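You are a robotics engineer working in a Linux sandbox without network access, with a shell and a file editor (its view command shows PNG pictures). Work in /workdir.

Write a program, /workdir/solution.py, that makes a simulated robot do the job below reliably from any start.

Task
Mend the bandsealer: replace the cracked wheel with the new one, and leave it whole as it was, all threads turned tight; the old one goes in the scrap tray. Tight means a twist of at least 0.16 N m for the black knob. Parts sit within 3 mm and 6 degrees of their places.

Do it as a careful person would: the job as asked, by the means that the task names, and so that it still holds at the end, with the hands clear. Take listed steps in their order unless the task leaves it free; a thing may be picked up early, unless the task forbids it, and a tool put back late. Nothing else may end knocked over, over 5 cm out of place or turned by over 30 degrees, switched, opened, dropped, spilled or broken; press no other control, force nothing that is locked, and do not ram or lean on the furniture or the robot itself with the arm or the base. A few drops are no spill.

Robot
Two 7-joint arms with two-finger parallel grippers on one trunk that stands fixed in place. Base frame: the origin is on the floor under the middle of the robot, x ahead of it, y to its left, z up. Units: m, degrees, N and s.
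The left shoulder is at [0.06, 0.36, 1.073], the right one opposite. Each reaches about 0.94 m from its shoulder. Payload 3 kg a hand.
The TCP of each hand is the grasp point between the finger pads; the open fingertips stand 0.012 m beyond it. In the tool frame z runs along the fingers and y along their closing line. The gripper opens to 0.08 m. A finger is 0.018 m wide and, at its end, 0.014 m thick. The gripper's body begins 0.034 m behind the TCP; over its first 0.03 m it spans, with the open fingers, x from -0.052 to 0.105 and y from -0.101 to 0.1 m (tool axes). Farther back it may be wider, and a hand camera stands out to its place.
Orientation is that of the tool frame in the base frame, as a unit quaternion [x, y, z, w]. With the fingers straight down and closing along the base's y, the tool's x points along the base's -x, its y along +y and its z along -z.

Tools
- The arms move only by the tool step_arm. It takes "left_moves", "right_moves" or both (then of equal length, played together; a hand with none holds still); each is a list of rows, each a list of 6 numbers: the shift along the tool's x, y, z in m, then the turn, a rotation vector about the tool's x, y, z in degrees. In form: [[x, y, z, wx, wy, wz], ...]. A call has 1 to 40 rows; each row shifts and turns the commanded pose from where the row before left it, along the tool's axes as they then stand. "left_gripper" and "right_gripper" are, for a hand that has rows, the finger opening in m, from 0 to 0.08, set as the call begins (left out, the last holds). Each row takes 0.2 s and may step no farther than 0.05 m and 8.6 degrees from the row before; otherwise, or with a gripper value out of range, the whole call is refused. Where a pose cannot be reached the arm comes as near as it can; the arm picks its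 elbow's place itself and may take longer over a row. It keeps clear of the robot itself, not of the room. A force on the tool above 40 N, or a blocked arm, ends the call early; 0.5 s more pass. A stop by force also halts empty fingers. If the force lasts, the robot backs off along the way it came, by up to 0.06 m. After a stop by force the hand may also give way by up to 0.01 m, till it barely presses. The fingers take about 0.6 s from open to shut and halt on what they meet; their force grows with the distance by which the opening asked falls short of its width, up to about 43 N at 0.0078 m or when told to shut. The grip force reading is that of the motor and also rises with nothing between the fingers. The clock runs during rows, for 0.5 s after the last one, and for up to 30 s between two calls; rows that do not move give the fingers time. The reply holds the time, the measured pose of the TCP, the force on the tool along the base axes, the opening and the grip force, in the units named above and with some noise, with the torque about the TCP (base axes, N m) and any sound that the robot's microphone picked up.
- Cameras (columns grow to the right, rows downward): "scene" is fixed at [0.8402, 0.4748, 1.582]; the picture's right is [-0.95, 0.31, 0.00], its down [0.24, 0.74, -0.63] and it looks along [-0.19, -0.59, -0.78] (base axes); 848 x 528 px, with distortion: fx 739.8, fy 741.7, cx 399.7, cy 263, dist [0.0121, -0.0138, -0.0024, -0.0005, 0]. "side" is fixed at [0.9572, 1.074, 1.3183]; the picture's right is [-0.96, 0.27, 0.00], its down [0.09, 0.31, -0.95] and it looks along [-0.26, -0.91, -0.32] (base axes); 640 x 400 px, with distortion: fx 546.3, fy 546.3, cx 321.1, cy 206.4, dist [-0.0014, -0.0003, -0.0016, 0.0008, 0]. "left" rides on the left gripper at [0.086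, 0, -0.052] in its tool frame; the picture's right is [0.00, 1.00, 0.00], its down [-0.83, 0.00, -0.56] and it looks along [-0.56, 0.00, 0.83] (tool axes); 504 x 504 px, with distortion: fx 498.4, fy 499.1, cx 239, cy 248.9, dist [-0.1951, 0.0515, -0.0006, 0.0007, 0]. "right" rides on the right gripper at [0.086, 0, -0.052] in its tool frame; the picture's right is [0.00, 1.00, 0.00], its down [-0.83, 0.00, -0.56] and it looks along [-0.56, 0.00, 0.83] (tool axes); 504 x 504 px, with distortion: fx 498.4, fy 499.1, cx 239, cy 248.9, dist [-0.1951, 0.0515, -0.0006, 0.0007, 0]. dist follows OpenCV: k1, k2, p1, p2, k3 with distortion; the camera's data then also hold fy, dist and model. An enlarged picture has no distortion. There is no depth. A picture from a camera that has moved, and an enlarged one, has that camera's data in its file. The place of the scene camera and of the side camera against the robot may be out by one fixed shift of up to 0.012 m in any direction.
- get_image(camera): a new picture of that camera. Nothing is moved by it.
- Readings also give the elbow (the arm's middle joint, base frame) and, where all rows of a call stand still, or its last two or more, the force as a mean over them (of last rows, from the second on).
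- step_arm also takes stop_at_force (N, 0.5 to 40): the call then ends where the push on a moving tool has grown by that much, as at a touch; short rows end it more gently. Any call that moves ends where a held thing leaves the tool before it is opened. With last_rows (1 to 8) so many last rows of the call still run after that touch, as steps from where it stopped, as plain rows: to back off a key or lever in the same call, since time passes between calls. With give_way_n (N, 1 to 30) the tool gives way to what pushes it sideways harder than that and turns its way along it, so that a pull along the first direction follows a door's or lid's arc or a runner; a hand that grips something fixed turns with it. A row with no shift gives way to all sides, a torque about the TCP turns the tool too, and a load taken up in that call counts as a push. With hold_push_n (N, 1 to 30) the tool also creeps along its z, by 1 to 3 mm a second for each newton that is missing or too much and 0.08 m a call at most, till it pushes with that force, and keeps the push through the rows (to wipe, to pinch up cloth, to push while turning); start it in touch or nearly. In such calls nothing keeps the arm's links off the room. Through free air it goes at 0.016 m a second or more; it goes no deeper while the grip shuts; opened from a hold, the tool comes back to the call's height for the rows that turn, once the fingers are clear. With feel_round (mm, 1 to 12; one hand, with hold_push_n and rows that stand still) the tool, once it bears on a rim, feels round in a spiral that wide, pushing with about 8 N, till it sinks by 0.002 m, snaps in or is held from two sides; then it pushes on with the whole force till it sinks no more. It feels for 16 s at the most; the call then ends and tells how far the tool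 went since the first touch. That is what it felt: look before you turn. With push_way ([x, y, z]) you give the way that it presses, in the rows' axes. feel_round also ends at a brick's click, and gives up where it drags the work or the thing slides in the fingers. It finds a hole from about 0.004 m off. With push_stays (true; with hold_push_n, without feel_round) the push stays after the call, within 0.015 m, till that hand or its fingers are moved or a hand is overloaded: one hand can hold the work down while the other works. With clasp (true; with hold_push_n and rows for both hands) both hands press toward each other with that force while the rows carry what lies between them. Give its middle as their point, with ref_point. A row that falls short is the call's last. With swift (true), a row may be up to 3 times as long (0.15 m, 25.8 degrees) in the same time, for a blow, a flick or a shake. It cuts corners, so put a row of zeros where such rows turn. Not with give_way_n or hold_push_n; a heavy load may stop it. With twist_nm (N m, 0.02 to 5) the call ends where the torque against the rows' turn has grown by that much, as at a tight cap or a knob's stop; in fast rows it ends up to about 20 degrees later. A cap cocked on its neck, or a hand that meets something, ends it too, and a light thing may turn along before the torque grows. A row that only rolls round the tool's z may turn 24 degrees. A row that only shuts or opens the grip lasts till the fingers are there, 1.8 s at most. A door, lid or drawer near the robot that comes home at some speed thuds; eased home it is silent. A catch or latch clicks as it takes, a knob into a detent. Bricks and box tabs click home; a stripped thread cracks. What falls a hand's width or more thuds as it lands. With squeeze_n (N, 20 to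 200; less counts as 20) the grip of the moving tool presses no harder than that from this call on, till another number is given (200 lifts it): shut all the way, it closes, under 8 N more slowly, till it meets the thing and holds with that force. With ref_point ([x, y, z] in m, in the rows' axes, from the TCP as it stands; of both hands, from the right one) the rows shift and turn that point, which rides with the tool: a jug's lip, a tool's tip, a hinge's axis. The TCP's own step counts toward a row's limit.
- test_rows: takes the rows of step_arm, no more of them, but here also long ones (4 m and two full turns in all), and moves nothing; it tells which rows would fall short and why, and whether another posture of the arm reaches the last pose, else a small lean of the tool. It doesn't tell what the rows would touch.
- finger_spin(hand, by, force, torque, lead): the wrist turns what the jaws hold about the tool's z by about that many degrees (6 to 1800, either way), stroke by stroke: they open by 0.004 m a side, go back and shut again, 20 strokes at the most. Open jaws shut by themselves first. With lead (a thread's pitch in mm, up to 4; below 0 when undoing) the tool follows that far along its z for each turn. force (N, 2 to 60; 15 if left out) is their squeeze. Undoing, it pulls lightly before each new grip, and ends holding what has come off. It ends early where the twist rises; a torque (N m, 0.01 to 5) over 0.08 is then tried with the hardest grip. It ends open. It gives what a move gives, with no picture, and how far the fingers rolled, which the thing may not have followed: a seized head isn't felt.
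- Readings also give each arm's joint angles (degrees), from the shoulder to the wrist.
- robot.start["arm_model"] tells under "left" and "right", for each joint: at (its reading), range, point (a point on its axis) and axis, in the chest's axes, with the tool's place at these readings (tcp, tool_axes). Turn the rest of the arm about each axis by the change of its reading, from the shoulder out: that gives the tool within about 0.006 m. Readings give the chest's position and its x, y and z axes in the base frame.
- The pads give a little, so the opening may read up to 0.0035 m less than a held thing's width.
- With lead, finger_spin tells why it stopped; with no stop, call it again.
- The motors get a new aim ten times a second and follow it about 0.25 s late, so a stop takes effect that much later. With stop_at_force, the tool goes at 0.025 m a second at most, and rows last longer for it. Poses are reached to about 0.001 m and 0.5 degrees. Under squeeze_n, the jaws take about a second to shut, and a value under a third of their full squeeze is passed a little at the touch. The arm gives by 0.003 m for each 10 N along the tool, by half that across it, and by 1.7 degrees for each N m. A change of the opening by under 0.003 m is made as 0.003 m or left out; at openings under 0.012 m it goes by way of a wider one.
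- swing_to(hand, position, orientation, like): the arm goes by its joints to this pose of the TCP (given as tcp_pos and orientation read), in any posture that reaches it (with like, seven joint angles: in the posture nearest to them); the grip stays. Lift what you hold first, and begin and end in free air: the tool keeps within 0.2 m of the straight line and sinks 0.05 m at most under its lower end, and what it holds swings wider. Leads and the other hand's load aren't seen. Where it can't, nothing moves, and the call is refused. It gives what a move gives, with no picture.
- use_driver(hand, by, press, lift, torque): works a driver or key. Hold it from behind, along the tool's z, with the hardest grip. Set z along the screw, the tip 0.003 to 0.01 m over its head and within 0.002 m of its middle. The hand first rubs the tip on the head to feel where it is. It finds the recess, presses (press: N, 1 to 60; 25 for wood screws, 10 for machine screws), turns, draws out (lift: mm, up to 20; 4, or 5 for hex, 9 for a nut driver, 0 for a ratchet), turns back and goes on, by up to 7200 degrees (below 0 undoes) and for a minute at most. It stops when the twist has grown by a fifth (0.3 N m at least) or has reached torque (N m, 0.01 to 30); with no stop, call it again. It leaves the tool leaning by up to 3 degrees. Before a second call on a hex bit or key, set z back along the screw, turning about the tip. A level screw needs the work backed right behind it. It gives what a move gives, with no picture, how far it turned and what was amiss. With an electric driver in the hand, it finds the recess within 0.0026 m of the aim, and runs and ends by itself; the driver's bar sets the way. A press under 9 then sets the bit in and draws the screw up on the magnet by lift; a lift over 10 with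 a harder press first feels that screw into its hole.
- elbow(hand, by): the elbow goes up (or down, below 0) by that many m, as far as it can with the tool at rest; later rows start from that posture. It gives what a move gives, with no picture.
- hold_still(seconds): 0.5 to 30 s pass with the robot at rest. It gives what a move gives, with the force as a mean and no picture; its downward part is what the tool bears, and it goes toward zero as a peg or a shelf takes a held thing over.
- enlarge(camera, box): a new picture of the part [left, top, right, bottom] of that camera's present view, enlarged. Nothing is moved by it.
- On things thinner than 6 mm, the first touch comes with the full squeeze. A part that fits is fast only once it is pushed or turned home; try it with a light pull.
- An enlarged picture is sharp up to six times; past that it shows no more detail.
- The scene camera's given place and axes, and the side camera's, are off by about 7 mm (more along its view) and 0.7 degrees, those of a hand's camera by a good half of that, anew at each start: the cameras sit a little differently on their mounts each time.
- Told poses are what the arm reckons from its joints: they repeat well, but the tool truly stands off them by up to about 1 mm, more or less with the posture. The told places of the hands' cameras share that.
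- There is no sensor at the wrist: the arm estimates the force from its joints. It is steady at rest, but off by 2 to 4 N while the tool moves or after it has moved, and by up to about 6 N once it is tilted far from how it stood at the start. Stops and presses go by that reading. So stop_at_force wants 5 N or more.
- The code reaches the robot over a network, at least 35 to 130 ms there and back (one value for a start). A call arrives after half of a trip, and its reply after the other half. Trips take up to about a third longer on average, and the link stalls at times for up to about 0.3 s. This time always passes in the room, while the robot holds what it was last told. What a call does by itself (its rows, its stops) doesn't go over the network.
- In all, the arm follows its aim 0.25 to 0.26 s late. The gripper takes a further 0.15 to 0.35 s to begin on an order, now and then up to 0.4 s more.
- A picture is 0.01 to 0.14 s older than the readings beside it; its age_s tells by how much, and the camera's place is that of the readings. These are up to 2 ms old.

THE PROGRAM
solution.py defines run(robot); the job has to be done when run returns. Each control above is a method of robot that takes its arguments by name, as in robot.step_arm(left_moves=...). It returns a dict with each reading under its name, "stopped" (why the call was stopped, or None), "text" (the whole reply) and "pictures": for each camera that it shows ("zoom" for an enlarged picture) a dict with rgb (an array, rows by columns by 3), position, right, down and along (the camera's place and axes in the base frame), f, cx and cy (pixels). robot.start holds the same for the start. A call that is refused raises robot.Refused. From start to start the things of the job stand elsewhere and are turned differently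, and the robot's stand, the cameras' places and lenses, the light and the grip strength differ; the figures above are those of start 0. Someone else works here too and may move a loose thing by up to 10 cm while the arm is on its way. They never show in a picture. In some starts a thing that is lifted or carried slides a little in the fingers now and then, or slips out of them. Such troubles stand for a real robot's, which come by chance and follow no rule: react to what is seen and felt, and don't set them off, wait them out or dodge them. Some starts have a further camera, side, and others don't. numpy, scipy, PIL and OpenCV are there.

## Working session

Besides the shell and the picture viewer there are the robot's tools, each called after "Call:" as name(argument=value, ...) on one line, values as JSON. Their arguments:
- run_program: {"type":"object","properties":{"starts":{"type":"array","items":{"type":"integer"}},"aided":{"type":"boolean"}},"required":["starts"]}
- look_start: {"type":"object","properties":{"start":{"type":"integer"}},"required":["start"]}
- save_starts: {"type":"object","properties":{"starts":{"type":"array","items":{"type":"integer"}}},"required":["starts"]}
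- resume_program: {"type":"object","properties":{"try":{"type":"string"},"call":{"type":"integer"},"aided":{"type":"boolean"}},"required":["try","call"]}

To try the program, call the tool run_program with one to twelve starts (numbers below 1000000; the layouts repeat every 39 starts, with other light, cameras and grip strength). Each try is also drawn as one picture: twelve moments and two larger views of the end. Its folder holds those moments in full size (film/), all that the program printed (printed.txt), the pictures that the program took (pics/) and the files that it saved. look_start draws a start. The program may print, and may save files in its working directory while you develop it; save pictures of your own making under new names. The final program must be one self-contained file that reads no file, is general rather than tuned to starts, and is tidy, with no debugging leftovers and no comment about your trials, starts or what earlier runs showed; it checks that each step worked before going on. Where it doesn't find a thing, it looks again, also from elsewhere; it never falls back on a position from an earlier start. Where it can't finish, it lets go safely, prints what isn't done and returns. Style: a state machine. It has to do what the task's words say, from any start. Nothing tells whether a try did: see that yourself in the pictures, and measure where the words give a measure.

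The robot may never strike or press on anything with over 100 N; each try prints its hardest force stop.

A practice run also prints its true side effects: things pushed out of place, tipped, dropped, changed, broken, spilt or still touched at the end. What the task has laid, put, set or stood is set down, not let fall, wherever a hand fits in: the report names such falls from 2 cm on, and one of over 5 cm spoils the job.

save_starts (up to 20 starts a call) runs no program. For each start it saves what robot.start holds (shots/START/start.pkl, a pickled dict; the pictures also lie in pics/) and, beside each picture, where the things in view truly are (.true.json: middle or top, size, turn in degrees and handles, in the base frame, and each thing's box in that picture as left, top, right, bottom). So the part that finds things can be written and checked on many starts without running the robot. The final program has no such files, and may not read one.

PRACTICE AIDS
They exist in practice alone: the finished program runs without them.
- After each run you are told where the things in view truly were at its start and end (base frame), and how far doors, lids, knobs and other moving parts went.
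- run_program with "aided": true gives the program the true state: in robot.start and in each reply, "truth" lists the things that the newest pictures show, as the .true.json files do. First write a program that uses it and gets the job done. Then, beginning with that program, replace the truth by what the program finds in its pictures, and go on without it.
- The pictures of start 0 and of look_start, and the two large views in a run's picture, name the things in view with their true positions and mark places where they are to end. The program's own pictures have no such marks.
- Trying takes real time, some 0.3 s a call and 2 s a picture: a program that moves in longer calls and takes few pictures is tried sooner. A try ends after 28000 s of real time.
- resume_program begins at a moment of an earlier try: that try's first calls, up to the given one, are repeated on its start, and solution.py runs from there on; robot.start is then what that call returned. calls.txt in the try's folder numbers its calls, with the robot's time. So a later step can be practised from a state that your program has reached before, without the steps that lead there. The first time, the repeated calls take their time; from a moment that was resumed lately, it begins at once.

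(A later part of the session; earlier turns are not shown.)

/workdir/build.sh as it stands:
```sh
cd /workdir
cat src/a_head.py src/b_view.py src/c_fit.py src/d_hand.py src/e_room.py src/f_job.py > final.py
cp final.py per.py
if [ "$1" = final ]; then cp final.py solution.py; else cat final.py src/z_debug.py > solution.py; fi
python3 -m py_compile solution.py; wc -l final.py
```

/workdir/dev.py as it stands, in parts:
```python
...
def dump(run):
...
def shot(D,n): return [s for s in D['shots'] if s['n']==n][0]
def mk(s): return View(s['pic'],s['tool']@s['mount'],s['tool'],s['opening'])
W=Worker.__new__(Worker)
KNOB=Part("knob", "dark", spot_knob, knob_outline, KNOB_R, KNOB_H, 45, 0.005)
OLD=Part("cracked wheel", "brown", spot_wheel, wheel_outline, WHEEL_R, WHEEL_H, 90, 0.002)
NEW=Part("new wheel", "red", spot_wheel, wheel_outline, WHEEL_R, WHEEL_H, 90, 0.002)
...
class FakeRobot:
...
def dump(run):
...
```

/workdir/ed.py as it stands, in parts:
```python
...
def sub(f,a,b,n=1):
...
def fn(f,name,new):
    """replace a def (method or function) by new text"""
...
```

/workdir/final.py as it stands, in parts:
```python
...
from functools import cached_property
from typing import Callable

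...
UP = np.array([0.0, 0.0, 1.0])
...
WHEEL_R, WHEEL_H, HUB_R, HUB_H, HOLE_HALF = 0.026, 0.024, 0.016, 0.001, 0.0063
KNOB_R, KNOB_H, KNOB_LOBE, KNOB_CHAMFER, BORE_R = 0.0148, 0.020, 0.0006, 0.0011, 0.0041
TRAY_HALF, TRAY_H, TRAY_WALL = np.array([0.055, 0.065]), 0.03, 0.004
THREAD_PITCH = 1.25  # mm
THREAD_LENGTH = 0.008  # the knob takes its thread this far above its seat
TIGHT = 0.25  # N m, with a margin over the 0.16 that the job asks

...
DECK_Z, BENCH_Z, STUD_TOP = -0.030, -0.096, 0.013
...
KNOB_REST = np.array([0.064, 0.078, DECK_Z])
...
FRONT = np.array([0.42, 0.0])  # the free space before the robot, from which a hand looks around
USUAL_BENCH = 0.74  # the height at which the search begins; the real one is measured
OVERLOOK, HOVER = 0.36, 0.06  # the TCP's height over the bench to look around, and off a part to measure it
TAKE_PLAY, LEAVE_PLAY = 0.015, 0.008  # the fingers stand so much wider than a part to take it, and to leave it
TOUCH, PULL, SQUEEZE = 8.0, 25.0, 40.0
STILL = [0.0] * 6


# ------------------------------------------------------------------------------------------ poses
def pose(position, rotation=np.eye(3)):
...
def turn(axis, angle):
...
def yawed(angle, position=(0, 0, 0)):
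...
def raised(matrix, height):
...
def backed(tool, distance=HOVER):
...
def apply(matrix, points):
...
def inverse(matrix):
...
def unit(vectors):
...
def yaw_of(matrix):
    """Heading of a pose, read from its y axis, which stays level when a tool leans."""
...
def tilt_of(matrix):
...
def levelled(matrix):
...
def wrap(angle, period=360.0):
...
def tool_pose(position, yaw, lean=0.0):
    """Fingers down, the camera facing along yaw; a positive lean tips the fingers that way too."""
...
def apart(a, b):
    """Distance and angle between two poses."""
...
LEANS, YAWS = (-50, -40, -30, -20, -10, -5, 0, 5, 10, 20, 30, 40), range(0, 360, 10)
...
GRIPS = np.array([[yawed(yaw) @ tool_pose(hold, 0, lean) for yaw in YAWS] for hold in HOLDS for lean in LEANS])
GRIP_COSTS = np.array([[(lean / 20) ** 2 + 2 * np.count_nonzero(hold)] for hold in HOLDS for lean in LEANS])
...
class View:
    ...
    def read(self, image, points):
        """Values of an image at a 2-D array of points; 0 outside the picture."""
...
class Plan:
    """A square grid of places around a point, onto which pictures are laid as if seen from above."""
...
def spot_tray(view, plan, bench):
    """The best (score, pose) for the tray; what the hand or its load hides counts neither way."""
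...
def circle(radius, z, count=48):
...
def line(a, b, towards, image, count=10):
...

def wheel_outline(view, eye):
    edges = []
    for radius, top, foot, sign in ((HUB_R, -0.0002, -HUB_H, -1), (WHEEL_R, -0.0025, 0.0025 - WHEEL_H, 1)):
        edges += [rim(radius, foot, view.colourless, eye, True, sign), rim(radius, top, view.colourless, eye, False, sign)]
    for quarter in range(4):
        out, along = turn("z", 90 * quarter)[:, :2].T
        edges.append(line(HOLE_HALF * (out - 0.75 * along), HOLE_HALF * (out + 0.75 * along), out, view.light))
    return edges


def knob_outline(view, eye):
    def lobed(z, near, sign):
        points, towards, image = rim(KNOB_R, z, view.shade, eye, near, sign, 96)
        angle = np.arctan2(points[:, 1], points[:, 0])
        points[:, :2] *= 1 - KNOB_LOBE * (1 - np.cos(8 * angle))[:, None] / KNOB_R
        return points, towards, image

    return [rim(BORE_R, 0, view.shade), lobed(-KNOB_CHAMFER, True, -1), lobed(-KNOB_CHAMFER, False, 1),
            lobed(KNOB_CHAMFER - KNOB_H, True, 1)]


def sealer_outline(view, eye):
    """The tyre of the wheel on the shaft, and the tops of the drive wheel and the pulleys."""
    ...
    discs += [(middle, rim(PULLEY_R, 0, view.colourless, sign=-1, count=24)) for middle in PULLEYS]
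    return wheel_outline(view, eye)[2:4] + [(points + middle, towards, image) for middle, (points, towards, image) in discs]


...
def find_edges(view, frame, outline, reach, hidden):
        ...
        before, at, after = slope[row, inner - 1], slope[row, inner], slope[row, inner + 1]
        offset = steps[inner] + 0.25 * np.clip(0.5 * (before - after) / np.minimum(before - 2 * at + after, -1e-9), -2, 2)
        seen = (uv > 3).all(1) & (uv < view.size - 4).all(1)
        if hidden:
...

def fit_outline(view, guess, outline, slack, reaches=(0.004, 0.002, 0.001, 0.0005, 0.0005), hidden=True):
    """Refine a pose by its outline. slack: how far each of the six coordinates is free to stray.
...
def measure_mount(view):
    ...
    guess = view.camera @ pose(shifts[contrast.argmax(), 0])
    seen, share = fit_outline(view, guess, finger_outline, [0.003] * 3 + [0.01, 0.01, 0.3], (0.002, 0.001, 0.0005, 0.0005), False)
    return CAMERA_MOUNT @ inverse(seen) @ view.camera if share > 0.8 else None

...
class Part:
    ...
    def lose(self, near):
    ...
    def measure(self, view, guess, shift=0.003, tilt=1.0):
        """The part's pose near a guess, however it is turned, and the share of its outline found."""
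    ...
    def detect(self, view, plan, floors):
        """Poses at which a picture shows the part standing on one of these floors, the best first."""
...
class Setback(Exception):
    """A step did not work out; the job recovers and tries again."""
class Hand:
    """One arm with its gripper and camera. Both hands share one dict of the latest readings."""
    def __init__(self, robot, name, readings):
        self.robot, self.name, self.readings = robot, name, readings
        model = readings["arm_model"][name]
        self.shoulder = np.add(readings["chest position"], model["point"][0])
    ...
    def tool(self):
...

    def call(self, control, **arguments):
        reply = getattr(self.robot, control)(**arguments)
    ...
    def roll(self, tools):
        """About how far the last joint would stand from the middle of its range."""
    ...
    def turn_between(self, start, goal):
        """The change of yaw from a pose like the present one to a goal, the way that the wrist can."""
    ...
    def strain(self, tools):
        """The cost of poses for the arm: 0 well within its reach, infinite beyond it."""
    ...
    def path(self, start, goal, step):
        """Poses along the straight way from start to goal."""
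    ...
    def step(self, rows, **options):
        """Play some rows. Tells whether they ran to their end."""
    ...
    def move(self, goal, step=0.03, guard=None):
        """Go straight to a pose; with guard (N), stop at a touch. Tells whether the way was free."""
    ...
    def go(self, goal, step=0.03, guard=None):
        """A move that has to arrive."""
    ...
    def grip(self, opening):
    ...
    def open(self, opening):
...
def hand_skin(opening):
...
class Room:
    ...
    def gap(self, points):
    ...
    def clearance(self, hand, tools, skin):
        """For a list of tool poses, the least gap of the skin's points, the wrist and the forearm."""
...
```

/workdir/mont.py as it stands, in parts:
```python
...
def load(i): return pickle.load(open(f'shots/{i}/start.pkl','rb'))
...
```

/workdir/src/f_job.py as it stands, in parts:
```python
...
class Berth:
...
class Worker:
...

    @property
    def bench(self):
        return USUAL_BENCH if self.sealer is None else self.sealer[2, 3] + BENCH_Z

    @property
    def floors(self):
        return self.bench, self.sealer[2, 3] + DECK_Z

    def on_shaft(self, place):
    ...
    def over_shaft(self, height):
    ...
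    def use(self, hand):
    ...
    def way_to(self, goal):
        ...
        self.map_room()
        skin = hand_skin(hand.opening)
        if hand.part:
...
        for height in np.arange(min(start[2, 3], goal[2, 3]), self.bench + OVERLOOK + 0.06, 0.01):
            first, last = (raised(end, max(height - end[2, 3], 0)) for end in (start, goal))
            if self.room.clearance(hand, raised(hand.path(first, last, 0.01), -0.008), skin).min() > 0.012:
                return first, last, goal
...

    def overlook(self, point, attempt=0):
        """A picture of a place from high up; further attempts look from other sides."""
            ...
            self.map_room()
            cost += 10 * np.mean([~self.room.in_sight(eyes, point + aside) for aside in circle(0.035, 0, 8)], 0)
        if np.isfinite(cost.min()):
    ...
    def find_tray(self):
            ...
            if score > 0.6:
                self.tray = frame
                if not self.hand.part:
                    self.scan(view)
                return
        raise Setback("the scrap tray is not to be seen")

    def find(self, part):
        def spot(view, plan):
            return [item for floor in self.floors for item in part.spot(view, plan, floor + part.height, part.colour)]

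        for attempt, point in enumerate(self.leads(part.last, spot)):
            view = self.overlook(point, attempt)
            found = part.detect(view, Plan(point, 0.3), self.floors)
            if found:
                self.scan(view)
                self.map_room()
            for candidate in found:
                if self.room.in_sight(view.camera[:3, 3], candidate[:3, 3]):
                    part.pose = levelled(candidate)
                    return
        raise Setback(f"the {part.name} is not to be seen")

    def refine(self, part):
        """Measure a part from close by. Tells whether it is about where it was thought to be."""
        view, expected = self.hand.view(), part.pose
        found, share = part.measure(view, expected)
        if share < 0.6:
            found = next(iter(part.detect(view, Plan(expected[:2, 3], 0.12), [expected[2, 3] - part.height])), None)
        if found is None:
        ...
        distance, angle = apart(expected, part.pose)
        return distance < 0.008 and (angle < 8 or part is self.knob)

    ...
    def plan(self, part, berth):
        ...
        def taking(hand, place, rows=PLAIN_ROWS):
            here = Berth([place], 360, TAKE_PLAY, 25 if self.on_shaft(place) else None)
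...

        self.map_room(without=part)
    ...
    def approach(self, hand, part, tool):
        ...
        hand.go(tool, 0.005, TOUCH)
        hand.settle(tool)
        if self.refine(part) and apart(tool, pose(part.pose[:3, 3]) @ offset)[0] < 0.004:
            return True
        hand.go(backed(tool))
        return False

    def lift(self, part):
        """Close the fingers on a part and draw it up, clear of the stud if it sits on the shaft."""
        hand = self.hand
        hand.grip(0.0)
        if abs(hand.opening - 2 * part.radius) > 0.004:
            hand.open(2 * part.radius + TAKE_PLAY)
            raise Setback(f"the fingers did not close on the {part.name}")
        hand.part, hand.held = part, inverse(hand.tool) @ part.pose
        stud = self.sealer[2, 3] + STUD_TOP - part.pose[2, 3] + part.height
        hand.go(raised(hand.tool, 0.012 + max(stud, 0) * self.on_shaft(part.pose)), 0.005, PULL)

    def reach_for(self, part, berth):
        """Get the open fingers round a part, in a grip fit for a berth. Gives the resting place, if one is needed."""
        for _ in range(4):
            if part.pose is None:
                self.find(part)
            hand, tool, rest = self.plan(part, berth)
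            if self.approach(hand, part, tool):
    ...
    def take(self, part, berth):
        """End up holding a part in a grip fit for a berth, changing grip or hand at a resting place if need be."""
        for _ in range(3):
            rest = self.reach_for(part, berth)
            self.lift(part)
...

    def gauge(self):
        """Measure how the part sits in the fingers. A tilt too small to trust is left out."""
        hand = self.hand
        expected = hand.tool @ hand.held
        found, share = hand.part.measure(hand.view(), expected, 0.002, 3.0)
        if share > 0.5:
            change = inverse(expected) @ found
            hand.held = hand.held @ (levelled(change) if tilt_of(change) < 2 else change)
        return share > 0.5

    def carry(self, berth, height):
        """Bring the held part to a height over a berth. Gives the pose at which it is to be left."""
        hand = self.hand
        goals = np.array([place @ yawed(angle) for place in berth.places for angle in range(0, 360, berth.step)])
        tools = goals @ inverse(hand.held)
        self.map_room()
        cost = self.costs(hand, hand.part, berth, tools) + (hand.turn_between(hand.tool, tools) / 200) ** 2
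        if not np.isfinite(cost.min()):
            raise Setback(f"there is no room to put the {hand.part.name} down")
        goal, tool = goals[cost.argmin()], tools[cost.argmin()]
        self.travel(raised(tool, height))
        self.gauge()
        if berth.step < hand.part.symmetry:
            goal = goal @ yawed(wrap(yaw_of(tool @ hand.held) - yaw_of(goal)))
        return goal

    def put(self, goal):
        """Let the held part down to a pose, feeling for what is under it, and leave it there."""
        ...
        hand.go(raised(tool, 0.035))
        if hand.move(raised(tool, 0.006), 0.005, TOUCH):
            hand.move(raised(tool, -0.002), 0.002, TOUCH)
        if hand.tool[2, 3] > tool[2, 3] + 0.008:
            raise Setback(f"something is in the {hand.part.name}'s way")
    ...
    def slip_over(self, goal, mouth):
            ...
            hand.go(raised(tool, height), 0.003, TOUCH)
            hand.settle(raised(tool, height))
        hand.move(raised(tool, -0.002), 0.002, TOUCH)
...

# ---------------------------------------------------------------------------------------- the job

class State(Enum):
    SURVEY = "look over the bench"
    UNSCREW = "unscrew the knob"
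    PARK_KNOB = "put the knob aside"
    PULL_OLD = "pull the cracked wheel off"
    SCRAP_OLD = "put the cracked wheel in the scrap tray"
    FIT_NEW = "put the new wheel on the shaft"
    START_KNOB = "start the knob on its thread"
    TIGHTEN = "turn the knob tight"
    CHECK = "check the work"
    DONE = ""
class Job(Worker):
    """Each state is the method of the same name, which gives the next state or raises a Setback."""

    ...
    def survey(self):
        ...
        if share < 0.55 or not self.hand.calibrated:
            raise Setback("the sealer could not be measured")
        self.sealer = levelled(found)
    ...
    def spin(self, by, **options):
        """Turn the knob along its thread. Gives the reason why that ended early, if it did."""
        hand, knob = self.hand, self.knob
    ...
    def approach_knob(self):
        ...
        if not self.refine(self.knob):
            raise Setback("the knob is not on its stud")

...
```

View /workdir/v/a.jpg

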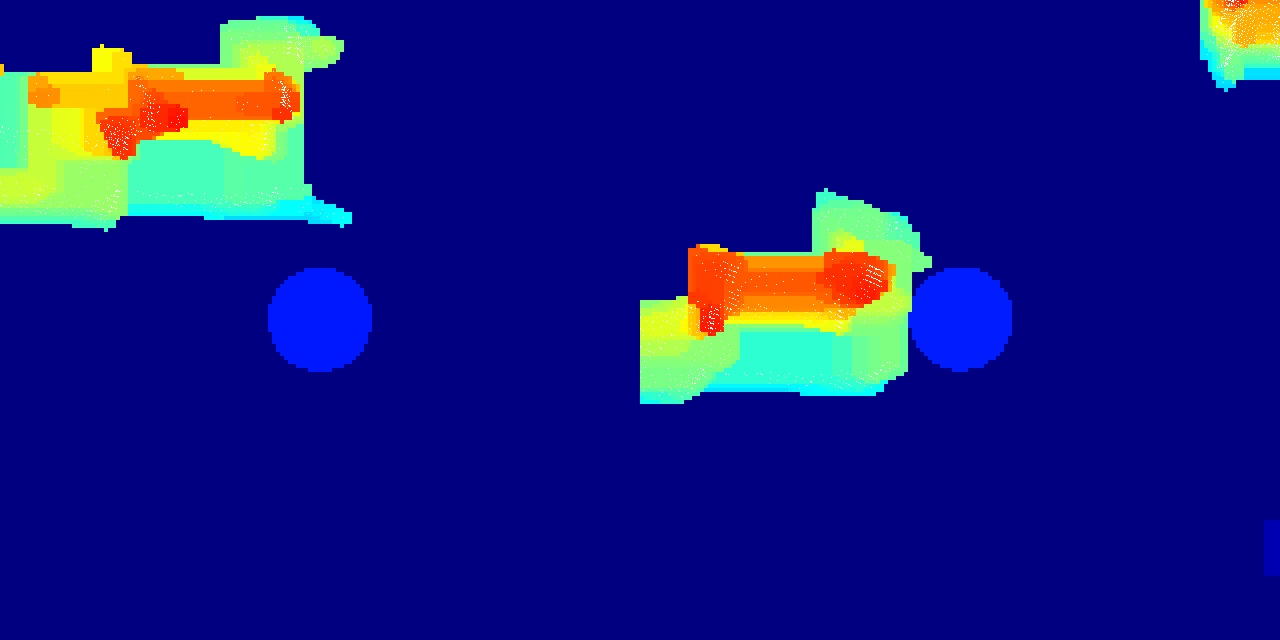

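```bash
cd /workdir && cat > src/x_twist.py <<'EOF'

import pickle
def run(robot):
    R = dict(robot.start); R["arm_model"] = ARM; h = Hand(robot, "left", R)
    def show(tag):
        t = [x for x in robot.get_image(camera="left")["truth"] if x["name"] == "black knob"]
        r = h.call("hold_still", seconds=0.5)
        print(tag, "yaw %.1f" % yaw_of(h.tool), "Mz", r["left_moment"][2], "w", h.opening, "knob", t and t[0]["yaw"], [l for l in r["text"].split("\n") if "sound" in l or "heard" in l])
    show("open")
    h.go(h.tool @ yawed(-90), 0.03)
    show("back")
    for i in range(3):
        h.move(h.tool @ yawed(5)); show("free")
    h.call("step_arm", left_moves=[STILL], left_gripper=0.0, squeeze_n=200); show("shut")
    for i in range(26):
        r = h.call("step_arm", left_moves=[[0, 0, 0, 0, 0, 1.5 if i < 10 else 2.5]] * 2 + [STILL])
        show("turn %s %s %s" % (r["left_moment"][2], r["stopped"], [l for l in r["text"].split("\n") if "crack" in l or "sound" in l]))
EOF
python3 - <<'EOF'
import pickle
s=pickle.load(open('shots/0/start.pkl','rb'))
open('solution.py','w').write(open('final.py').read()+'\nARM='+repr(s['arm_model'])+open('src/x_twist.py').read())
EOF
tail -5 runs/014_start0/calls.txt
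```

```text
119 489.8 s step_arm
120 519.7 s finger_spin
121 521.1 s step_arm
122 521.1 s get_image
123 527.2 s step_arm
```

Call:
resume_program(try="014_start0", call=120, aided=true)

```text
start 0: the program ran to its end; ended at 595 s after 95 calls; force stops 0; side effects: band knob is still touched; picture: runs/015_start0/film.png
truly, at the start (base frame, m): new wheel middle [0.626, 0.068, 0.752], turned 29.0 degrees; black knob middle [0.729, 0.063, 0.846], turned -135.0 degrees; cracked wheel middle [0.729, 0.063, 0.824], turned -135.0 degrees; band scrap top [0.645, -0.113, 0.744], turned -126.0 degrees; scrap tray middle [0.645, -0.113, 0.755], turned -126.0 degrees
truly, at the end (base frame, m): new wheel middle [0.729, 0.063, 0.824], turned 43.0 degrees; black knob middle [0.729, 0.063, 0.846], turned -62.0 degrees; cracked wheel middle [0.648, -0.113, 0.756], turned -96.0 degrees; band scrap top [0.645, -0.113, 0.744], turned -126.0 degrees; scrap tray middle [0.645, -0.113, 0.755], turned -126.0 degrees; band sealer leaflet middle [0.947, -0.183, 0.873], turned -130.0 degrees
open yaw -173.1 Mz 0.04 w 0.0425 knob -61.0 []
back yaw -82.9 Mz -0.01 w 0.0425 knob -61.0 []
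free yaw -88.1 Mz 0.03 w 0.0425 knob -61.0 []
free yaw -93.0 Mz -0.05 w 0.0425 knob -61.0 []
free yaw -97.9 Mz -0.03 w 0.0425 knob -61.0 []
shut yaw -97.9 Mz 0.05 w 0.0288 knob -61.0 []
turn 0.57 None [] yaw -99.8 Mz 0.54 w 0.0288 knob -62.0 []
turn 0.53 None [] yaw -102.9 Mz 0.51 w 0.029 knob -62.0 []
turn 0.5 None [] yaw -106.3 Mz 0.5 w 0.0293 knob -62.0 []
turn 0.4 None [] yaw -109.3 Mz 0.35 w 0.029 knob -62.0 []
turn 0.23 None [] yaw -112.2 Mz 0.24 w 0.029 knob -62.0 []
turn 0.2 None [] yaw -115.7 Mz 0.18 w 0.0288 knob -62.0 []
turn 0.14 None [] yaw -118.5 Mz 0.13 w 0.0286 knob -62.0 []
turn 0.13 None [] yaw -121.8 Mz 0.11 w 0.0281 knob -62.0 []
turn -0.02 None [] yaw -124.9 Mz -0.07 w 0.0276 knob -62.0 []
turn 0.22 None [] yaw -127.8 Mz 0.14 w 0.0271 knob -62.0 []
turn 0.98 None [] yaw -131.3 Mz 0.95 w 0.0274 knob -62.0 []
turn 0.75 None [] yaw -136.8 Mz 0.61 w 0.0281 knob -62.0 []
turn 0.65 None [] yaw -142.1 Mz 0.63 w 0.0288 knob -62.0 []
turn 0.45 None [] yaw -147.1 Mz 0.37 w 0.029 knob -62.0 []
turn 0.32 None [] yaw -152.2 Mz 0.33 w 0.029 knob -62.0 []
turn 0.18 None [] yaw -157.4 Mz 0.14 w 0.029 knob -62.0 []
turn 0.13 None [] yaw -162.8 Mz 0.09 w 0.0286 knob -62.0 []
turn 0.09 None [] yaw -168.0 Mz 0.07 w 0.0278 knob -62.0 []
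turn 0.22 None [] yaw -172.9 Mz 0.19 w 0.0271 knob -62.0 []
turn 0.9 None [] yaw -176.6 Mz 0.77 w 0.0274 knob -62.0 []
turn 0.78 None [] yaw 178.3 Mz 0.76 w 0.0281 knob -62.0 []
turn 0.69 None [] yaw 173.0 Mz 0.65 w 0.0288 knob -62.0 []
turn 0.41 None [] yaw 168.1 Mz 0.4 w 0.029 knob -62.0 []
turn 0.36 None [] yaw 162.6 Mz 0.37 w 0.0293 knob -62.0 []
turn 0.16 None [] yaw 157.7 Mz 0.16 w 0.029 knob -62.0 []
turn 0.08 None [] yaw 152.3 Mz 0.08 w 0.0286 knob -62.0 []
```

```bash
cd /workdir && cat > /tmp/e.py <<'EOF'
import sys; sys.path.insert(0,'/workdir')
from ed import *
sub('a_head.py','TIGHT = 0.25','TIGHT = 0.35')
sub('a_head.py','''OVERLOOK, HOVER = 0.36, 0.06  # the TCP's height over the bench to look around, and off a part to measure it
''','''HIGH, LOW = 0.36, 0.18  # the TCP's heights over the bench to look around, and to look closer
HOVER = 0.06  # how far the TCP stands off a part to measure it
''')
sub('a_head.py','STILL = [0.0] * 6\n','STILL = [0.0] * 6\nTRIES = 5  # of each step of the job\n')
sub('f_job.py','self.bench + OVERLOOK + 0.06','self.bench + HIGH + 0.06')

fn('c_fit.py','rim','''
def rim(radius, z, image, sign=1, count=48):
    return circle(radius, z, count), sign * circle(1.0, 0, count), image


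def arc(radius, z, image, eye, near, side, sign=1, count=48):
    """The half of a cylinder's upper (side 1) or lower (side -1) rim that is near the eye, or the other half."""
    points, outward = circle(radius, z, count), circle(1.0, 0, count)
    facing = ((eye - points) * outward).sum(1) * (1 if near else -1)
    order = np.roll(np.arange(count), -facing.argmin())
    order = order[facing[order] > 0]
    return points[order], sign * (outward[order] + 0.2 * side * UP), image


def drum(radius, top, foot, image, eye, sign=1, count=48):
    """The two arcs that bound a cylinder as the eye sees it."""
    return [arc(radius, top, image, eye, eye[2] < top, 1, sign, count),
            arc(radius, foot, image, eye, eye[2] > foot, -1, sign, count)]


def tyre_outline(view, eye):
    return drum(WHEEL_R, -0.0025, 0.0025 - WHEEL_H, view.colourless, eye)
''')
fn('c_fit.py','wheel_outline','''
def wheel_outline(view, eye):
    edges = tyre_outline(view, eye)
    if unit(eye)[2] > 0.15:
        edges += drum(HUB_R, -0.0002, -HUB_H, view.colourless, eye, -1)
        for quarter in range(4):
            out, along = turn("z", 90 * quarter)[:, :2].T
            edges.append(line(HOLE_HALF * (out - 0.75 * along), HOLE_HALF * (out + 0.75 * along), out, view.light))
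    return edges
''')
fn('c_fit.py','knob_outline','''
def knob_outline(view, eye):
    def lobed(points, towards, image):
        angle = np.arctan2(points[:, 1], points[:, 0])
        points[:, :2] *= 1 - KNOB_LOBE * (1 - np.cos(8 * angle))[:, None] / KNOB_R
        return points, towards, image

    edges = [lobed(*edge) for edge in drum(KNOB_R, -KNOB_CHAMFER, KNOB_CHAMFER - KNOB_H, view.shade, eye, 1, 96)]
    if unit(eye)[2] > 0.15:
        edges += [rim(BORE_R, 0, view.shade), lobed(*arc(KNOB_R, -KNOB_CHAMFER, view.shade, eye, True, 0, -1, 96))]
    return edges
''')
sub('c_fit.py','''    return wheel_outline(view, eye)[2:4] + [(points + middle, towards, image) for middle, (points, towards, image) in discs]''',
'''    return tyre_outline(view, eye) + [(points + middle, towards, image) for middle, (points, towards, image) in discs]''')
sub('c_fit.py','''    seen, share = fit_outline(view, guess, finger_outline, [0.003] * 3 + [0.01, 0.01, 0.3], (0.002, 0.001, 0.0005, 0.0005), False)
''','''    slack, reaches = [0.003] * 3 + [0.01, 0.01, 0.3], (0.002, 0.001, 0.0005, 0.0005)
    seen, share = fit_outline(view, guess, finger_outline, slack, reaches, hidden=False)
''')
sub('c_fit.py','''        offset = steps[inner] + 0.25 * np.clip(0.5 * (before - after) / np.minimum(before - 2 * at + after, -1e-9), -2, 2)
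''','''        offset = steps[inner] + np.clip((before - after) / np.minimum(before - 2 * at + after, -1e-9), -4, 4) / 8
''')
fn('d_hand.py','settle','''
    def settle(self, goal, within):
        """Take up the sideways error that the joints' friction leaves of a move."""
        for _ in range(4):
            level = raised(goal, self.tool[2, 3] - goal[2, 3])
            distance, angle = apart(self.tool, level)
            if distance < within and angle < 0.7:
                break
            self.move(level, 0.003, TOUCH)
''')
sub('d_hand.py','''    def call(self, control''','''    @property
    def skin(self):
        """Points on the hand and on what it holds, in the tool frame."""
        skin = hand_skin(self.opening)
        return np.vstack([skin, apply(self.held, self.part.foot)]) if self.part else skin

    def call(self, control''')
fn('e_room.py','in_sight','''
    def hidden(self, cameras, point, radius):
        """The share of a ring round a point that each camera cannot see."""
        ends = point + circle(radius, 0.006, 6)
        sights = np.linspace(cameras[..., None, :3, 3], ends, 50)
        return (self.gap(sights).min(0) == 0).mean(-1)
''')
sub('f_job.py','''        skin = hand_skin(hand.opening)
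        if hand.part:
            skin = np.vstack([skin, apply(hand.held, hand.part.foot)])
''','')
sub('f_job.py','-0.008), skin).min()','-0.008), hand.skin).min()')
sub('f_job.py','''        return self.bench, self.sealer[2, 3] + DECK_Z
''','''        """The heights on which a part may stand: the bench, the deck, and the tops of what is on the deck."""
        return self.sealer[2, 3] + np.array([BENCH_Z, DECK_Z, 0.002])
''')
fn('f_job.py','overlook','''
    def overlook(self, point, attempt=0, height=HIGH):
        """A picture of a place from above; further attempts look from other sides."""
        hand = self.hand
        tools = np.array([tool_pose([0, 0, 0], yaw, lean) for yaw in YAWS for lean in range(-20, 31, 10)])
        cameras = tools @ hand.mount
        length = (self.bench + height + cameras[:, 2, 3] - point[2]) / -cameras[:, 2, 2]
        tools[:, :3, 3] = point - length[:, None] * cameras[:, :3, 2] - cameras[:, :3, 3]
        side = np.degrees(np.arctan2(*(point[:2] - FRONT)[::-1])) + (0, 50, -50)[attempt % 3]
        cost = hand.strain(tools) + (wrap(yaw_of(tools) - side) / 40) ** 2 + (3 * length / height - 4) ** 2
        cost += (np.linalg.norm(tools[:, :2, 3] - FRONT, axis=1) / 0.3) ** 4
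        if self.sealer is not None:
            self.map_room()
            cost += 10 * self.room.hidden(tools @ hand.mount, point, 0.035)
            cost[self.room.clearance(hand, tools, hand.skin) < 0.05] = np.inf
        if np.isfinite(cost.min()):
            if not hand.part:
                hand.open(0.06)
            self.travel(tools[cost.argmin()])
        return hand.view()
''')
sub('f_job.py','''                self.tray = frame
                if not self.hand.part:
                    self.scan(view)
                return
''','''                self.tray = frame
                return view
''')
fn('f_job.py','find','''
    def find(self, part):
        """Where a part is. If that is not known, search from high up and then look closer."""
        def spot(view, plan):
            return [item for floor in self.floors for item in part.spot(view, plan, floor + part.height, part.colour)]

        if part.pose is not None:
            return part.pose
        for attempt, point in enumerate(self.leads(part.last, spot)):
            view = self.overlook(point, attempt)
            found = part.detect(view, Plan(point, 0.3), self.floors)
            if found:
                self.scan(view)
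                self.map_room()
            for candidate in [place for place in found if self.room.hidden(view.camera, place[:3, 3], 0.01) < 0.6][:2]:
                closer, part.pose = self.overlook(candidate[:3, 3], height=LOW), candidate
                self.refine(part, closer)
                if part.pose is not None:
                    self.scan(closer)
                    return part.pose
        raise Setback(f"the {part.name} is not to be seen")
''')
sub('f_job.py','''    def refine(self, part):
        """Measure a part from close by. Tells whether it is about where it was thought to be."""
        view, expected = self.hand.view(), part.pose
''','''    def refine(self, part, view=None):
        """Measure a part from close by. Tells whether it is about where it was thought to be."""
        view, expected = view or self.hand.view(), part.pose
''')
sub('f_job.py','return distance < 0.008 and (angle < 8 or part is self.knob)','return distance < 0.004 and (angle < 8 or part is self.knob)')
sub('f_job.py','''            return self.grip_costs(hand, part, here, rows) + GRIP_COSTS[rows] + (hand is not self.hand)
''','''            hovering = backed(backed(place, part.depth) @ GRIPS[rows]) @ hand.mount
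            blind = 10 * self.room.hidden(hovering, place[:3, 3], part.radius)
            return self.grip_costs(hand, part, here, rows) + GRIP_COSTS[rows] + blind + (hand is not self.hand)
''')
sub('f_job.py','''        hand.settle(tool)
        if self.refine(part) and apart(tool, pose(part.pose[:3, 3]) @ offset)[0] < 0.004:
            return True
''','''        hand.settle(tool, 0.001)
        if self.room.hidden(tool @ hand.mount, part.pose[:3, 3], part.radius) > 0 or self.refine(part):
            return True
''')
fn('f_job.py','lift','''
    def lift(self, part):
        """Close the fingers on a part, and draw it up off the shaft and away from what stands close by."""
        hand = self.hand
        hand.grip(0.0)
        if abs(hand.opening - 2 * part.radius) > 0.004:
            part.lose(part.pose)
            raise Setback(f"the fingers did not close on the {part.name}")
        hand.part, hand.held = part, inverse(hand.tool) @ part.pose
        stud = self.sealer[2, 3] + STUD_TOP - part.pose[2, 3] + part.height
        hand.go(raised(hand.tool, 0.012 + max(stud, 0) * self.on_shaft(part.pose)), 0.005, PULL)
        self.map_room()
        tools = np.array([pose(shift) @ hand.tool for shift in [(0, 0, 0), *circle(0.012, 0, 12)]])
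        gaps = np.minimum(self.room.clearance(hand, tools, hand.skin), 0.012) * np.isfinite(hand.strain(tools))
        if gaps.argmax():
            hand.go(tools[gaps.argmax()], 0.004, TOUCH)
''')
sub('f_job.py','''            if part.pose is None:
                self.find(part)
            hand, tool, rest''','''            self.find(part)
            hand, tool, rest''')
sub('f_job.py','''        for _ in range(3):
            rest = self.reach_for''','''        if self.hand.part is part:
            return
        for _ in range(3):
            rest = self.reach_for''')
fn('f_job.py','gauge','''
    def gauge(self):
        """Measure how the part sits in the fingers, which it may have slid or swung in. Tells whether it is as thought."""
        hand, view, fits = self.hand, self.hand.view(), []
        for swing, slide in product((0, 15, -15, 30, -30, 45, -45), (0, 0.005, -0.005)):
            guess = hand.tool @ pose(slide * UP, turn("y", swing)) @ hand.held
            fits.append(hand.part.measure(view, guess, 0.002, 3.0))
            if fits[-1][1] > 0.7:
                break
        found, share = max(fits, key=lambda fit: fit[1])
        if share < 0.5:
            return True
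        change = inverse(hand.tool @ hand.held) @ found
        hand.held = hand.held @ (change if tilt_of(change) > 2 else levelled(change))
        distance, angle = apart(np.eye(4), change)
        return distance < 0.004 and angle < 4
''')
fn('f_job.py','carry','''
    def carry(self, berth, height):
        """Bring the held part to a height over a berth. Gives the pose at which it is to be left."""
        hand = self.hand
        goals = np.array([place @ yawed(angle) for place in berth.places for angle in range(0, 360, berth.step)])
        self.map_room()
        for _ in range(3):
            tools = goals @ inverse(hand.held)
            cost = self.costs(hand, hand.part, berth, tools) + (hand.turn_between(hand.tool, tools) / 200) ** 2
            cost += np.linalg.norm(tools[:, :3, 3] - hand.tool[:3, 3], axis=1) / 0.1
            if not np.isfinite(cost.min()):
                break
            self.travel(raised(tools[cost.argmin()], height))
            if self.gauge():
                return goals[cost.argmin()]
        raise Setback(f"the {hand.part.name} cannot be put down as it is held")
''')
sub('f_job.py','''        if hand.move(raised(tool, 0.006), 0.005, TOUCH):
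            hand.move(raised(tool, -0.002), 0.002, TOUCH)
        if hand.tool[2, 3] > tool[2, 3] + 0.008:''','''        if hand.move(raised(tool, 0.006), 0.005, TOUCH):
            hand.move(raised(tool, -0.006), 0.002, TOUCH)
        if hand.tool[2, 3] > tool[2, 3] + 0.014:''')
sub('f_job.py','hand.settle(raised(tool, height))','hand.settle(raised(tool, height), 0.0005)')
sub('a_head.py','from typing','from itertools import product\nfrom typing')
s=open('/workdir/src/f_job.py').read()
i=s.index('# ---------------------------------------------------------------------------------------- the job')
open('/workdir/src/f_job.py','w').write(s[:i].rstrip('\n')+'\n')
EOF
python3 /tmp/e.py
cat > src/g_job.py <<'EOF'


# ---------------------------------------------------------------------------------------- the job

class State(Enum):
    SURVEY = "look over the bench"
    UNSCREW = "unscrew the knob"
    PARK_KNOB = "put the knob aside"
    PULL_OLD = "pull the cracked wheel off"
    SCRAP_OLD = "put the cracked wheel in the scrap tray"
    FIT_NEW = "put the new wheel on the shaft"
    START_KNOB = "start the knob on its thread"
    TIGHTEN = "turn the knob tight"
    CHECK = "check the work"
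    RECOVER = "draw back and free the hand"
    GIVE_UP = "let go safely"
    END = "end"


STEPS = list(State)[:list(State).index(State.RECOVER)]


class Job(Worker):
    """Each state is the method of the same name, which gives the next state or raises a Setback."""

    def __init__(self, robot):
        super().__init__(robot)
        self.state = self.step = State.SURVEY  # step: the one of the STEPS that is being worked on
        self.visits = Counter()
        self.shaft = None  # the pose of a seated wheel, as the fitter's camera saw the cracked one
        self.seat = None  # the height of the tight knob, as it saw that

    def run(self):
        while self.state is not State.END:
            if self.state in STEPS:
                self.step = self.state
                self.visits[self.step] += 1
                if self.visits[self.step] > TRIES:
                    self.state = State.GIVE_UP
            try:
                self.state = getattr(self, self.state.name.lower())()
            except (Setback, self.robot.Refused) as setback:
                print(f"Could not {self.state.value}: {setback}.")
                self.state = {State.RECOVER: self.step, State.GIVE_UP: State.END}.get(self.state, State.RECOVER)

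    def survey(self):
        """Find all that the job needs before anything is taken apart."""
        self.find_sealer()
        self.fitter = self.handiest(self.sealer[:3, 3])
        self.old.pose, self.knob.pose = self.sealer, raised(self.sealer, KNOB_H)
        self.use(self.fitter)
        self.scan(self.overlook(apply(self.sealer, [0, 0.12, DECK_Z])))
        self.find(self.new)
        self.scan(self.find_tray())
        self.travel(self.over_shaft(0.11))
        found, share = fit_outline(self.hand.view(), self.sealer, sealer_outline, [0.005] * 3 + [0.3, 0.3, 2])
        if share < 0.55 or not self.hand.calibrated:
            raise Setback("the sealer could not be measured")
        self.sealer = levelled(found)
        self.old.pose, self.knob.pose = self.sealer, raised(self.sealer, KNOB_H)
        return State.UNSCREW

    def unscrew(self):
        if not self.on_shaft(self.find(self.knob)):
            return State.PARK_KNOB
        self.reach_knob()
        self.seat = self.seat or self.knob.pose[2, 3]
        for _ in range(6):
            self.spin(-720)
            if self.hand.opening < 2 * KNOB_R + 0.003:
                self.lift(self.knob)
                return State.PARK_KNOB
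            self.align_knob()
        raise Setback("it does not come off its thread")

    def park_knob(self):
        berth = Berth([self.sealer @ pose(KNOB_REST + KNOB_H * UP)])
        self.take(self.knob, berth)
        self.put(self.carry(berth, 0.04))
        if apart(self.find(self.knob), berth.places[0])[0] > 0.01:
            raise Setback("it does not stand where it was put")
        return State.PULL_OLD

    def pull_old(self):
        if self.shaft is None:
            self.reach_for(self.old, self.tray_berth())
            self.shaft = self.old.pose
            self.lift(self.old)
        return State.SCRAP_OLD

    def scrap_old(self):
        if self.hand.part or not self.in_tray(self.find(self.old)):
            self.take(self.old, self.tray_berth())
            self.put(self.carry_to_tray())
        if not self.in_tray(self.find(self.old)):
            raise Setback("it lies outside the tray")
        return State.FIT_NEW

    def fit_new(self):
        if not self.seated(self.find(self.new)):
            berth = Berth([self.shaft], 90, lean=25)
            self.take(self.new, berth)
            self.slip_over(self.carry(berth, WHEEL_H + STUD_TOP + 0.012), WHEEL_H)
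            self.release()
        if not self.seated(self.find(self.new)):
            raise Setback("it does not sit on its seat")
        return State.START_KNOB

    def start_knob(self):
        if not self.on_shaft(self.find(self.knob)):
            berth = Berth([raised(self.shaft, KNOB_H + THREAD_LENGTH)], lean=4)
            self.take(self.knob, berth)
            self.slip_over(self.carry(berth, 0.02), STUD_TOP - THREAD_LENGTH)
            self.knob.pose, self.hand.part = levelled(self.hand.tool @ self.hand.held), None
            self.spin(360, torque=TIGHT)
        return State.TIGHTEN

    def tighten(self):
        if not self.on_shaft(self.find(self.knob)):
            return State.START_KNOB
        self.reach_knob()
        for _ in range(7):
            tight = "torque asked" in self.spin(720, torque=TIGHT)
            self.align_knob()
            if tight and self.knob.pose[2, 3] < self.seat + 0.0015:
                self.hand.go(backed(self.hand.tool))
                return State.CHECK
            if tight:
                self.spin(-360)
                raise Setback("it binds above its seat")
        raise Setback("it does not come tight")

    def check(self):
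        """The wheel and the knob were measured on the shaft; the scrap is looked at once more."""
        self.refine(self.old, self.find_tray())
        if not self.in_tray(self.find(self.old)):
            return State.SCRAP_OLD
        self.park()
        print("The new wheel is on, the knob is tight, and the cracked wheel lies in the scrap tray.")
        return State.END

    def recover(self):
        hand = self.hand
        if not hand.part:
            hand.open(min(hand.opening + 0.004, 0.08))
        if hand.tool[2, 3] < self.bench + LOW:
            hand.move(raised(hand.tool, 0.04), 0.005, PULL)
        if hand.part:
            self.gauge()
            self.map_room()
            self.put(self.carry(Berth(self.rests(hand.part)), 0.04))
        return self.step

    def give_up(self):
        print("Not done: " + "; ".join(step.value for step in STEPS[STEPS.index(self.step):]) + ".")
        if self.hand.part:
            self.hand.move(raised(self.hand.tool, self.bench - self.hand.tool[2, 3]), 0.004, TOUCH)
            self.release()
        self.park()
        return State.END

    # The knob on its stud.

    def reach_knob(self):
        """Bring the fitter's open fingers round the knob, unless they are there."""
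        self.use(self.fitter)
        if apart(self.hand.tool, self.knob.pose)[0] > 0.012:
            self.hand.open(2 * KNOB_R + TAKE_PLAY)
            self.travel(self.over_shaft(self.knob.pose[2, 3] - self.sealer[2, 3] + 0.035))
        self.align_knob()

    def align_knob(self):
        """Measure the knob, and set the tool upright on its axis at the gripping depth."""
        self.refine(self.knob)
        if self.knob.pose is None or not self.on_shaft(self.knob.pose):
            raise Setback("the knob is not on its stud")
        self.hand.go(pose(self.knob.pose[:3, 3] - self.knob.depth * UP, self.over_shaft(0)[:3, :3]), 0.005, TOUCH)

    def spin(self, by, **options):
        """Turn the knob along its thread. Gives the reason why that ended early, if it did."""
        hand, before = self.hand, self.hand.tool
        reply = hand.call("finger_spin", hand=hand.name, by=by, force=25, lead=np.sign(by) * THREAD_PITCH, **options)
        self.knob.pose = pose(hand.tool[:3, 3] - before[:3, 3]) @ self.knob.pose
        return reply["stopped"] or ""

    # The wheels' places.

    def seated(self, place):
        return apart(place, self.shaft)[0] < 0.003

    def in_tray(self, place):
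        x, y, z = apply(inverse(self.tray) @ place, -WHEEL_H / 2 * UP)
        return (np.abs([x, y]) < TRAY_HALF - WHEEL_H / 2).all() and z < TRAY_H + 0.005

    def tray_berth(self):
        spots = ((0, 0), (0, 0.012), (0, -0.012), (0.008, 0), (-0.008, 0))
        return Berth([self.tray @ pose([x, y, TRAY_WALL + WHEEL_H]) for x, y in spots])

    def carry_to_tray(self):
        """Bring the held wheel over the tray, following the tray if it has been moved."""
        for _ in range(4):
            goal = self.carry(self.tray_berth(), 0.1)
            score, tray = spot_tray(self.hand.view(), Plan(self.tray[:2, 3], 0.2), self.bench)
            if score < 0.6:
                self.find_tray()
                continue
            shift, turned = apart(tray, self.tray)[0], wrap(yaw_of(tray) - yaw_of(self.tray), 180)
            self.tray = tray
            if shift < 0.008 and abs(turned) < 10:
                return goal
        raise Setback("the tray does not stay in one place")


def run(robot):
    Job(robot).run()
EOF
sed -i 's#src/f_job.py > final.py#src/f_job.py src/g_job.py > final.py#' build.sh; sh build.sh; awk 'length>120{print FILENAME": "FNR": "length}' src/[a-g]*.py
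cat > t15.py <<'EOF'
from dev import *
import time
class H: pass
for run,n,part in (('014_start5',92,'new'),('014_start20',45,'knob'),('014_start20',50,'knob'),('014_start0',86,'new'),('014_start0',109,'knob'),('014_start0',65,'old')):
    D=dump(run);s=shot(D,n);J=Job(FakeRobot(5));h=H();h.part=getattr(J,part);h.tool=s['tool'];h.held=s['held'];h.view=lambda:mk(s);J.hand=h
    t=time.time();r=J.gauge();f=h.tool@h.held;T=s['truth'][{'knob':'black knob'}.get(h.part.name,h.part.name)]
    print(run,n,r,'%.1fs'%(time.time()-t),'err',(apply(f,-UP*h.part.height/2)-T['centre'])*1000,'tilt',tilt_of(f),T['tilt'],h.part.measure(mk(s),f)[1])
EOF
python3 t15.py; python3 t13.py 10 27 5 0
```

```text
1303 final.py
src/d_hand.py: 64: 124
src/d_hand.py: 87: 121
src/f_job.py: 206: 123
src/f_job.py: 292: 123
014_start5 92 False 3.1s err [0.58 7.94 6.93] tilt 33.37701409085245 36 0.7333333333333333
014_start20 45 False 0.6s err [ 1.06 -1.21  1.59] tilt 0.11460269511347182 0 0.8823529411764706
014_start20 50 False 0.5s err [ 0.39 -0.93  1.25] tilt 0.32419471644351555 0 0.9673202614379085
014_start0 86 True 0.6s err [ 0.33 -0.31  1.56] tilt 0.38033953333698495 0 0.77
014_start0 109 True 0.3s err [0.63 0.74 1.68] tilt 0.2230988702881534 0 1.0
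014_start0 65 True 0.3s err [0.95 0.03 1.22] tilt 0.39408764725435597 1 0.8987341772151899
10 l | cra l y 120 l -5 gap 11 st 0.0 | new l y -37 l 40 gap 18 st 2.9 ->rest [ 0.06 -0.   -0.01] | new l y  -0 l -0 gap 18 st 0.0 | kno l y  60 l -5 gap  6 st 0.0 9s
27 r | cra r y 120 l -0 gap 11 st 0.3 | new r y 174 l -0 gap 12 st 2.3 ->rest [ 0.06 -0.   -0.01] | new r y -60 l -0 gap 13 st 0.0 | kno r y-130 l  5 gap  6 st 0.0 7s
 5 l | cra l y 120 l -0 gap 11 st 0.0 | new l y  -9 l -5 gap 10 st 0.6 | kno l y  60 l -5 gap  6 st 0.0 6s
 0 l | cra l y 120 l -5 gap 11 st 0.0 | new l y  94 l -5 gap 18 st 0.0 | kno l y  70 l -5 gap  6 st 0.8 5s
```

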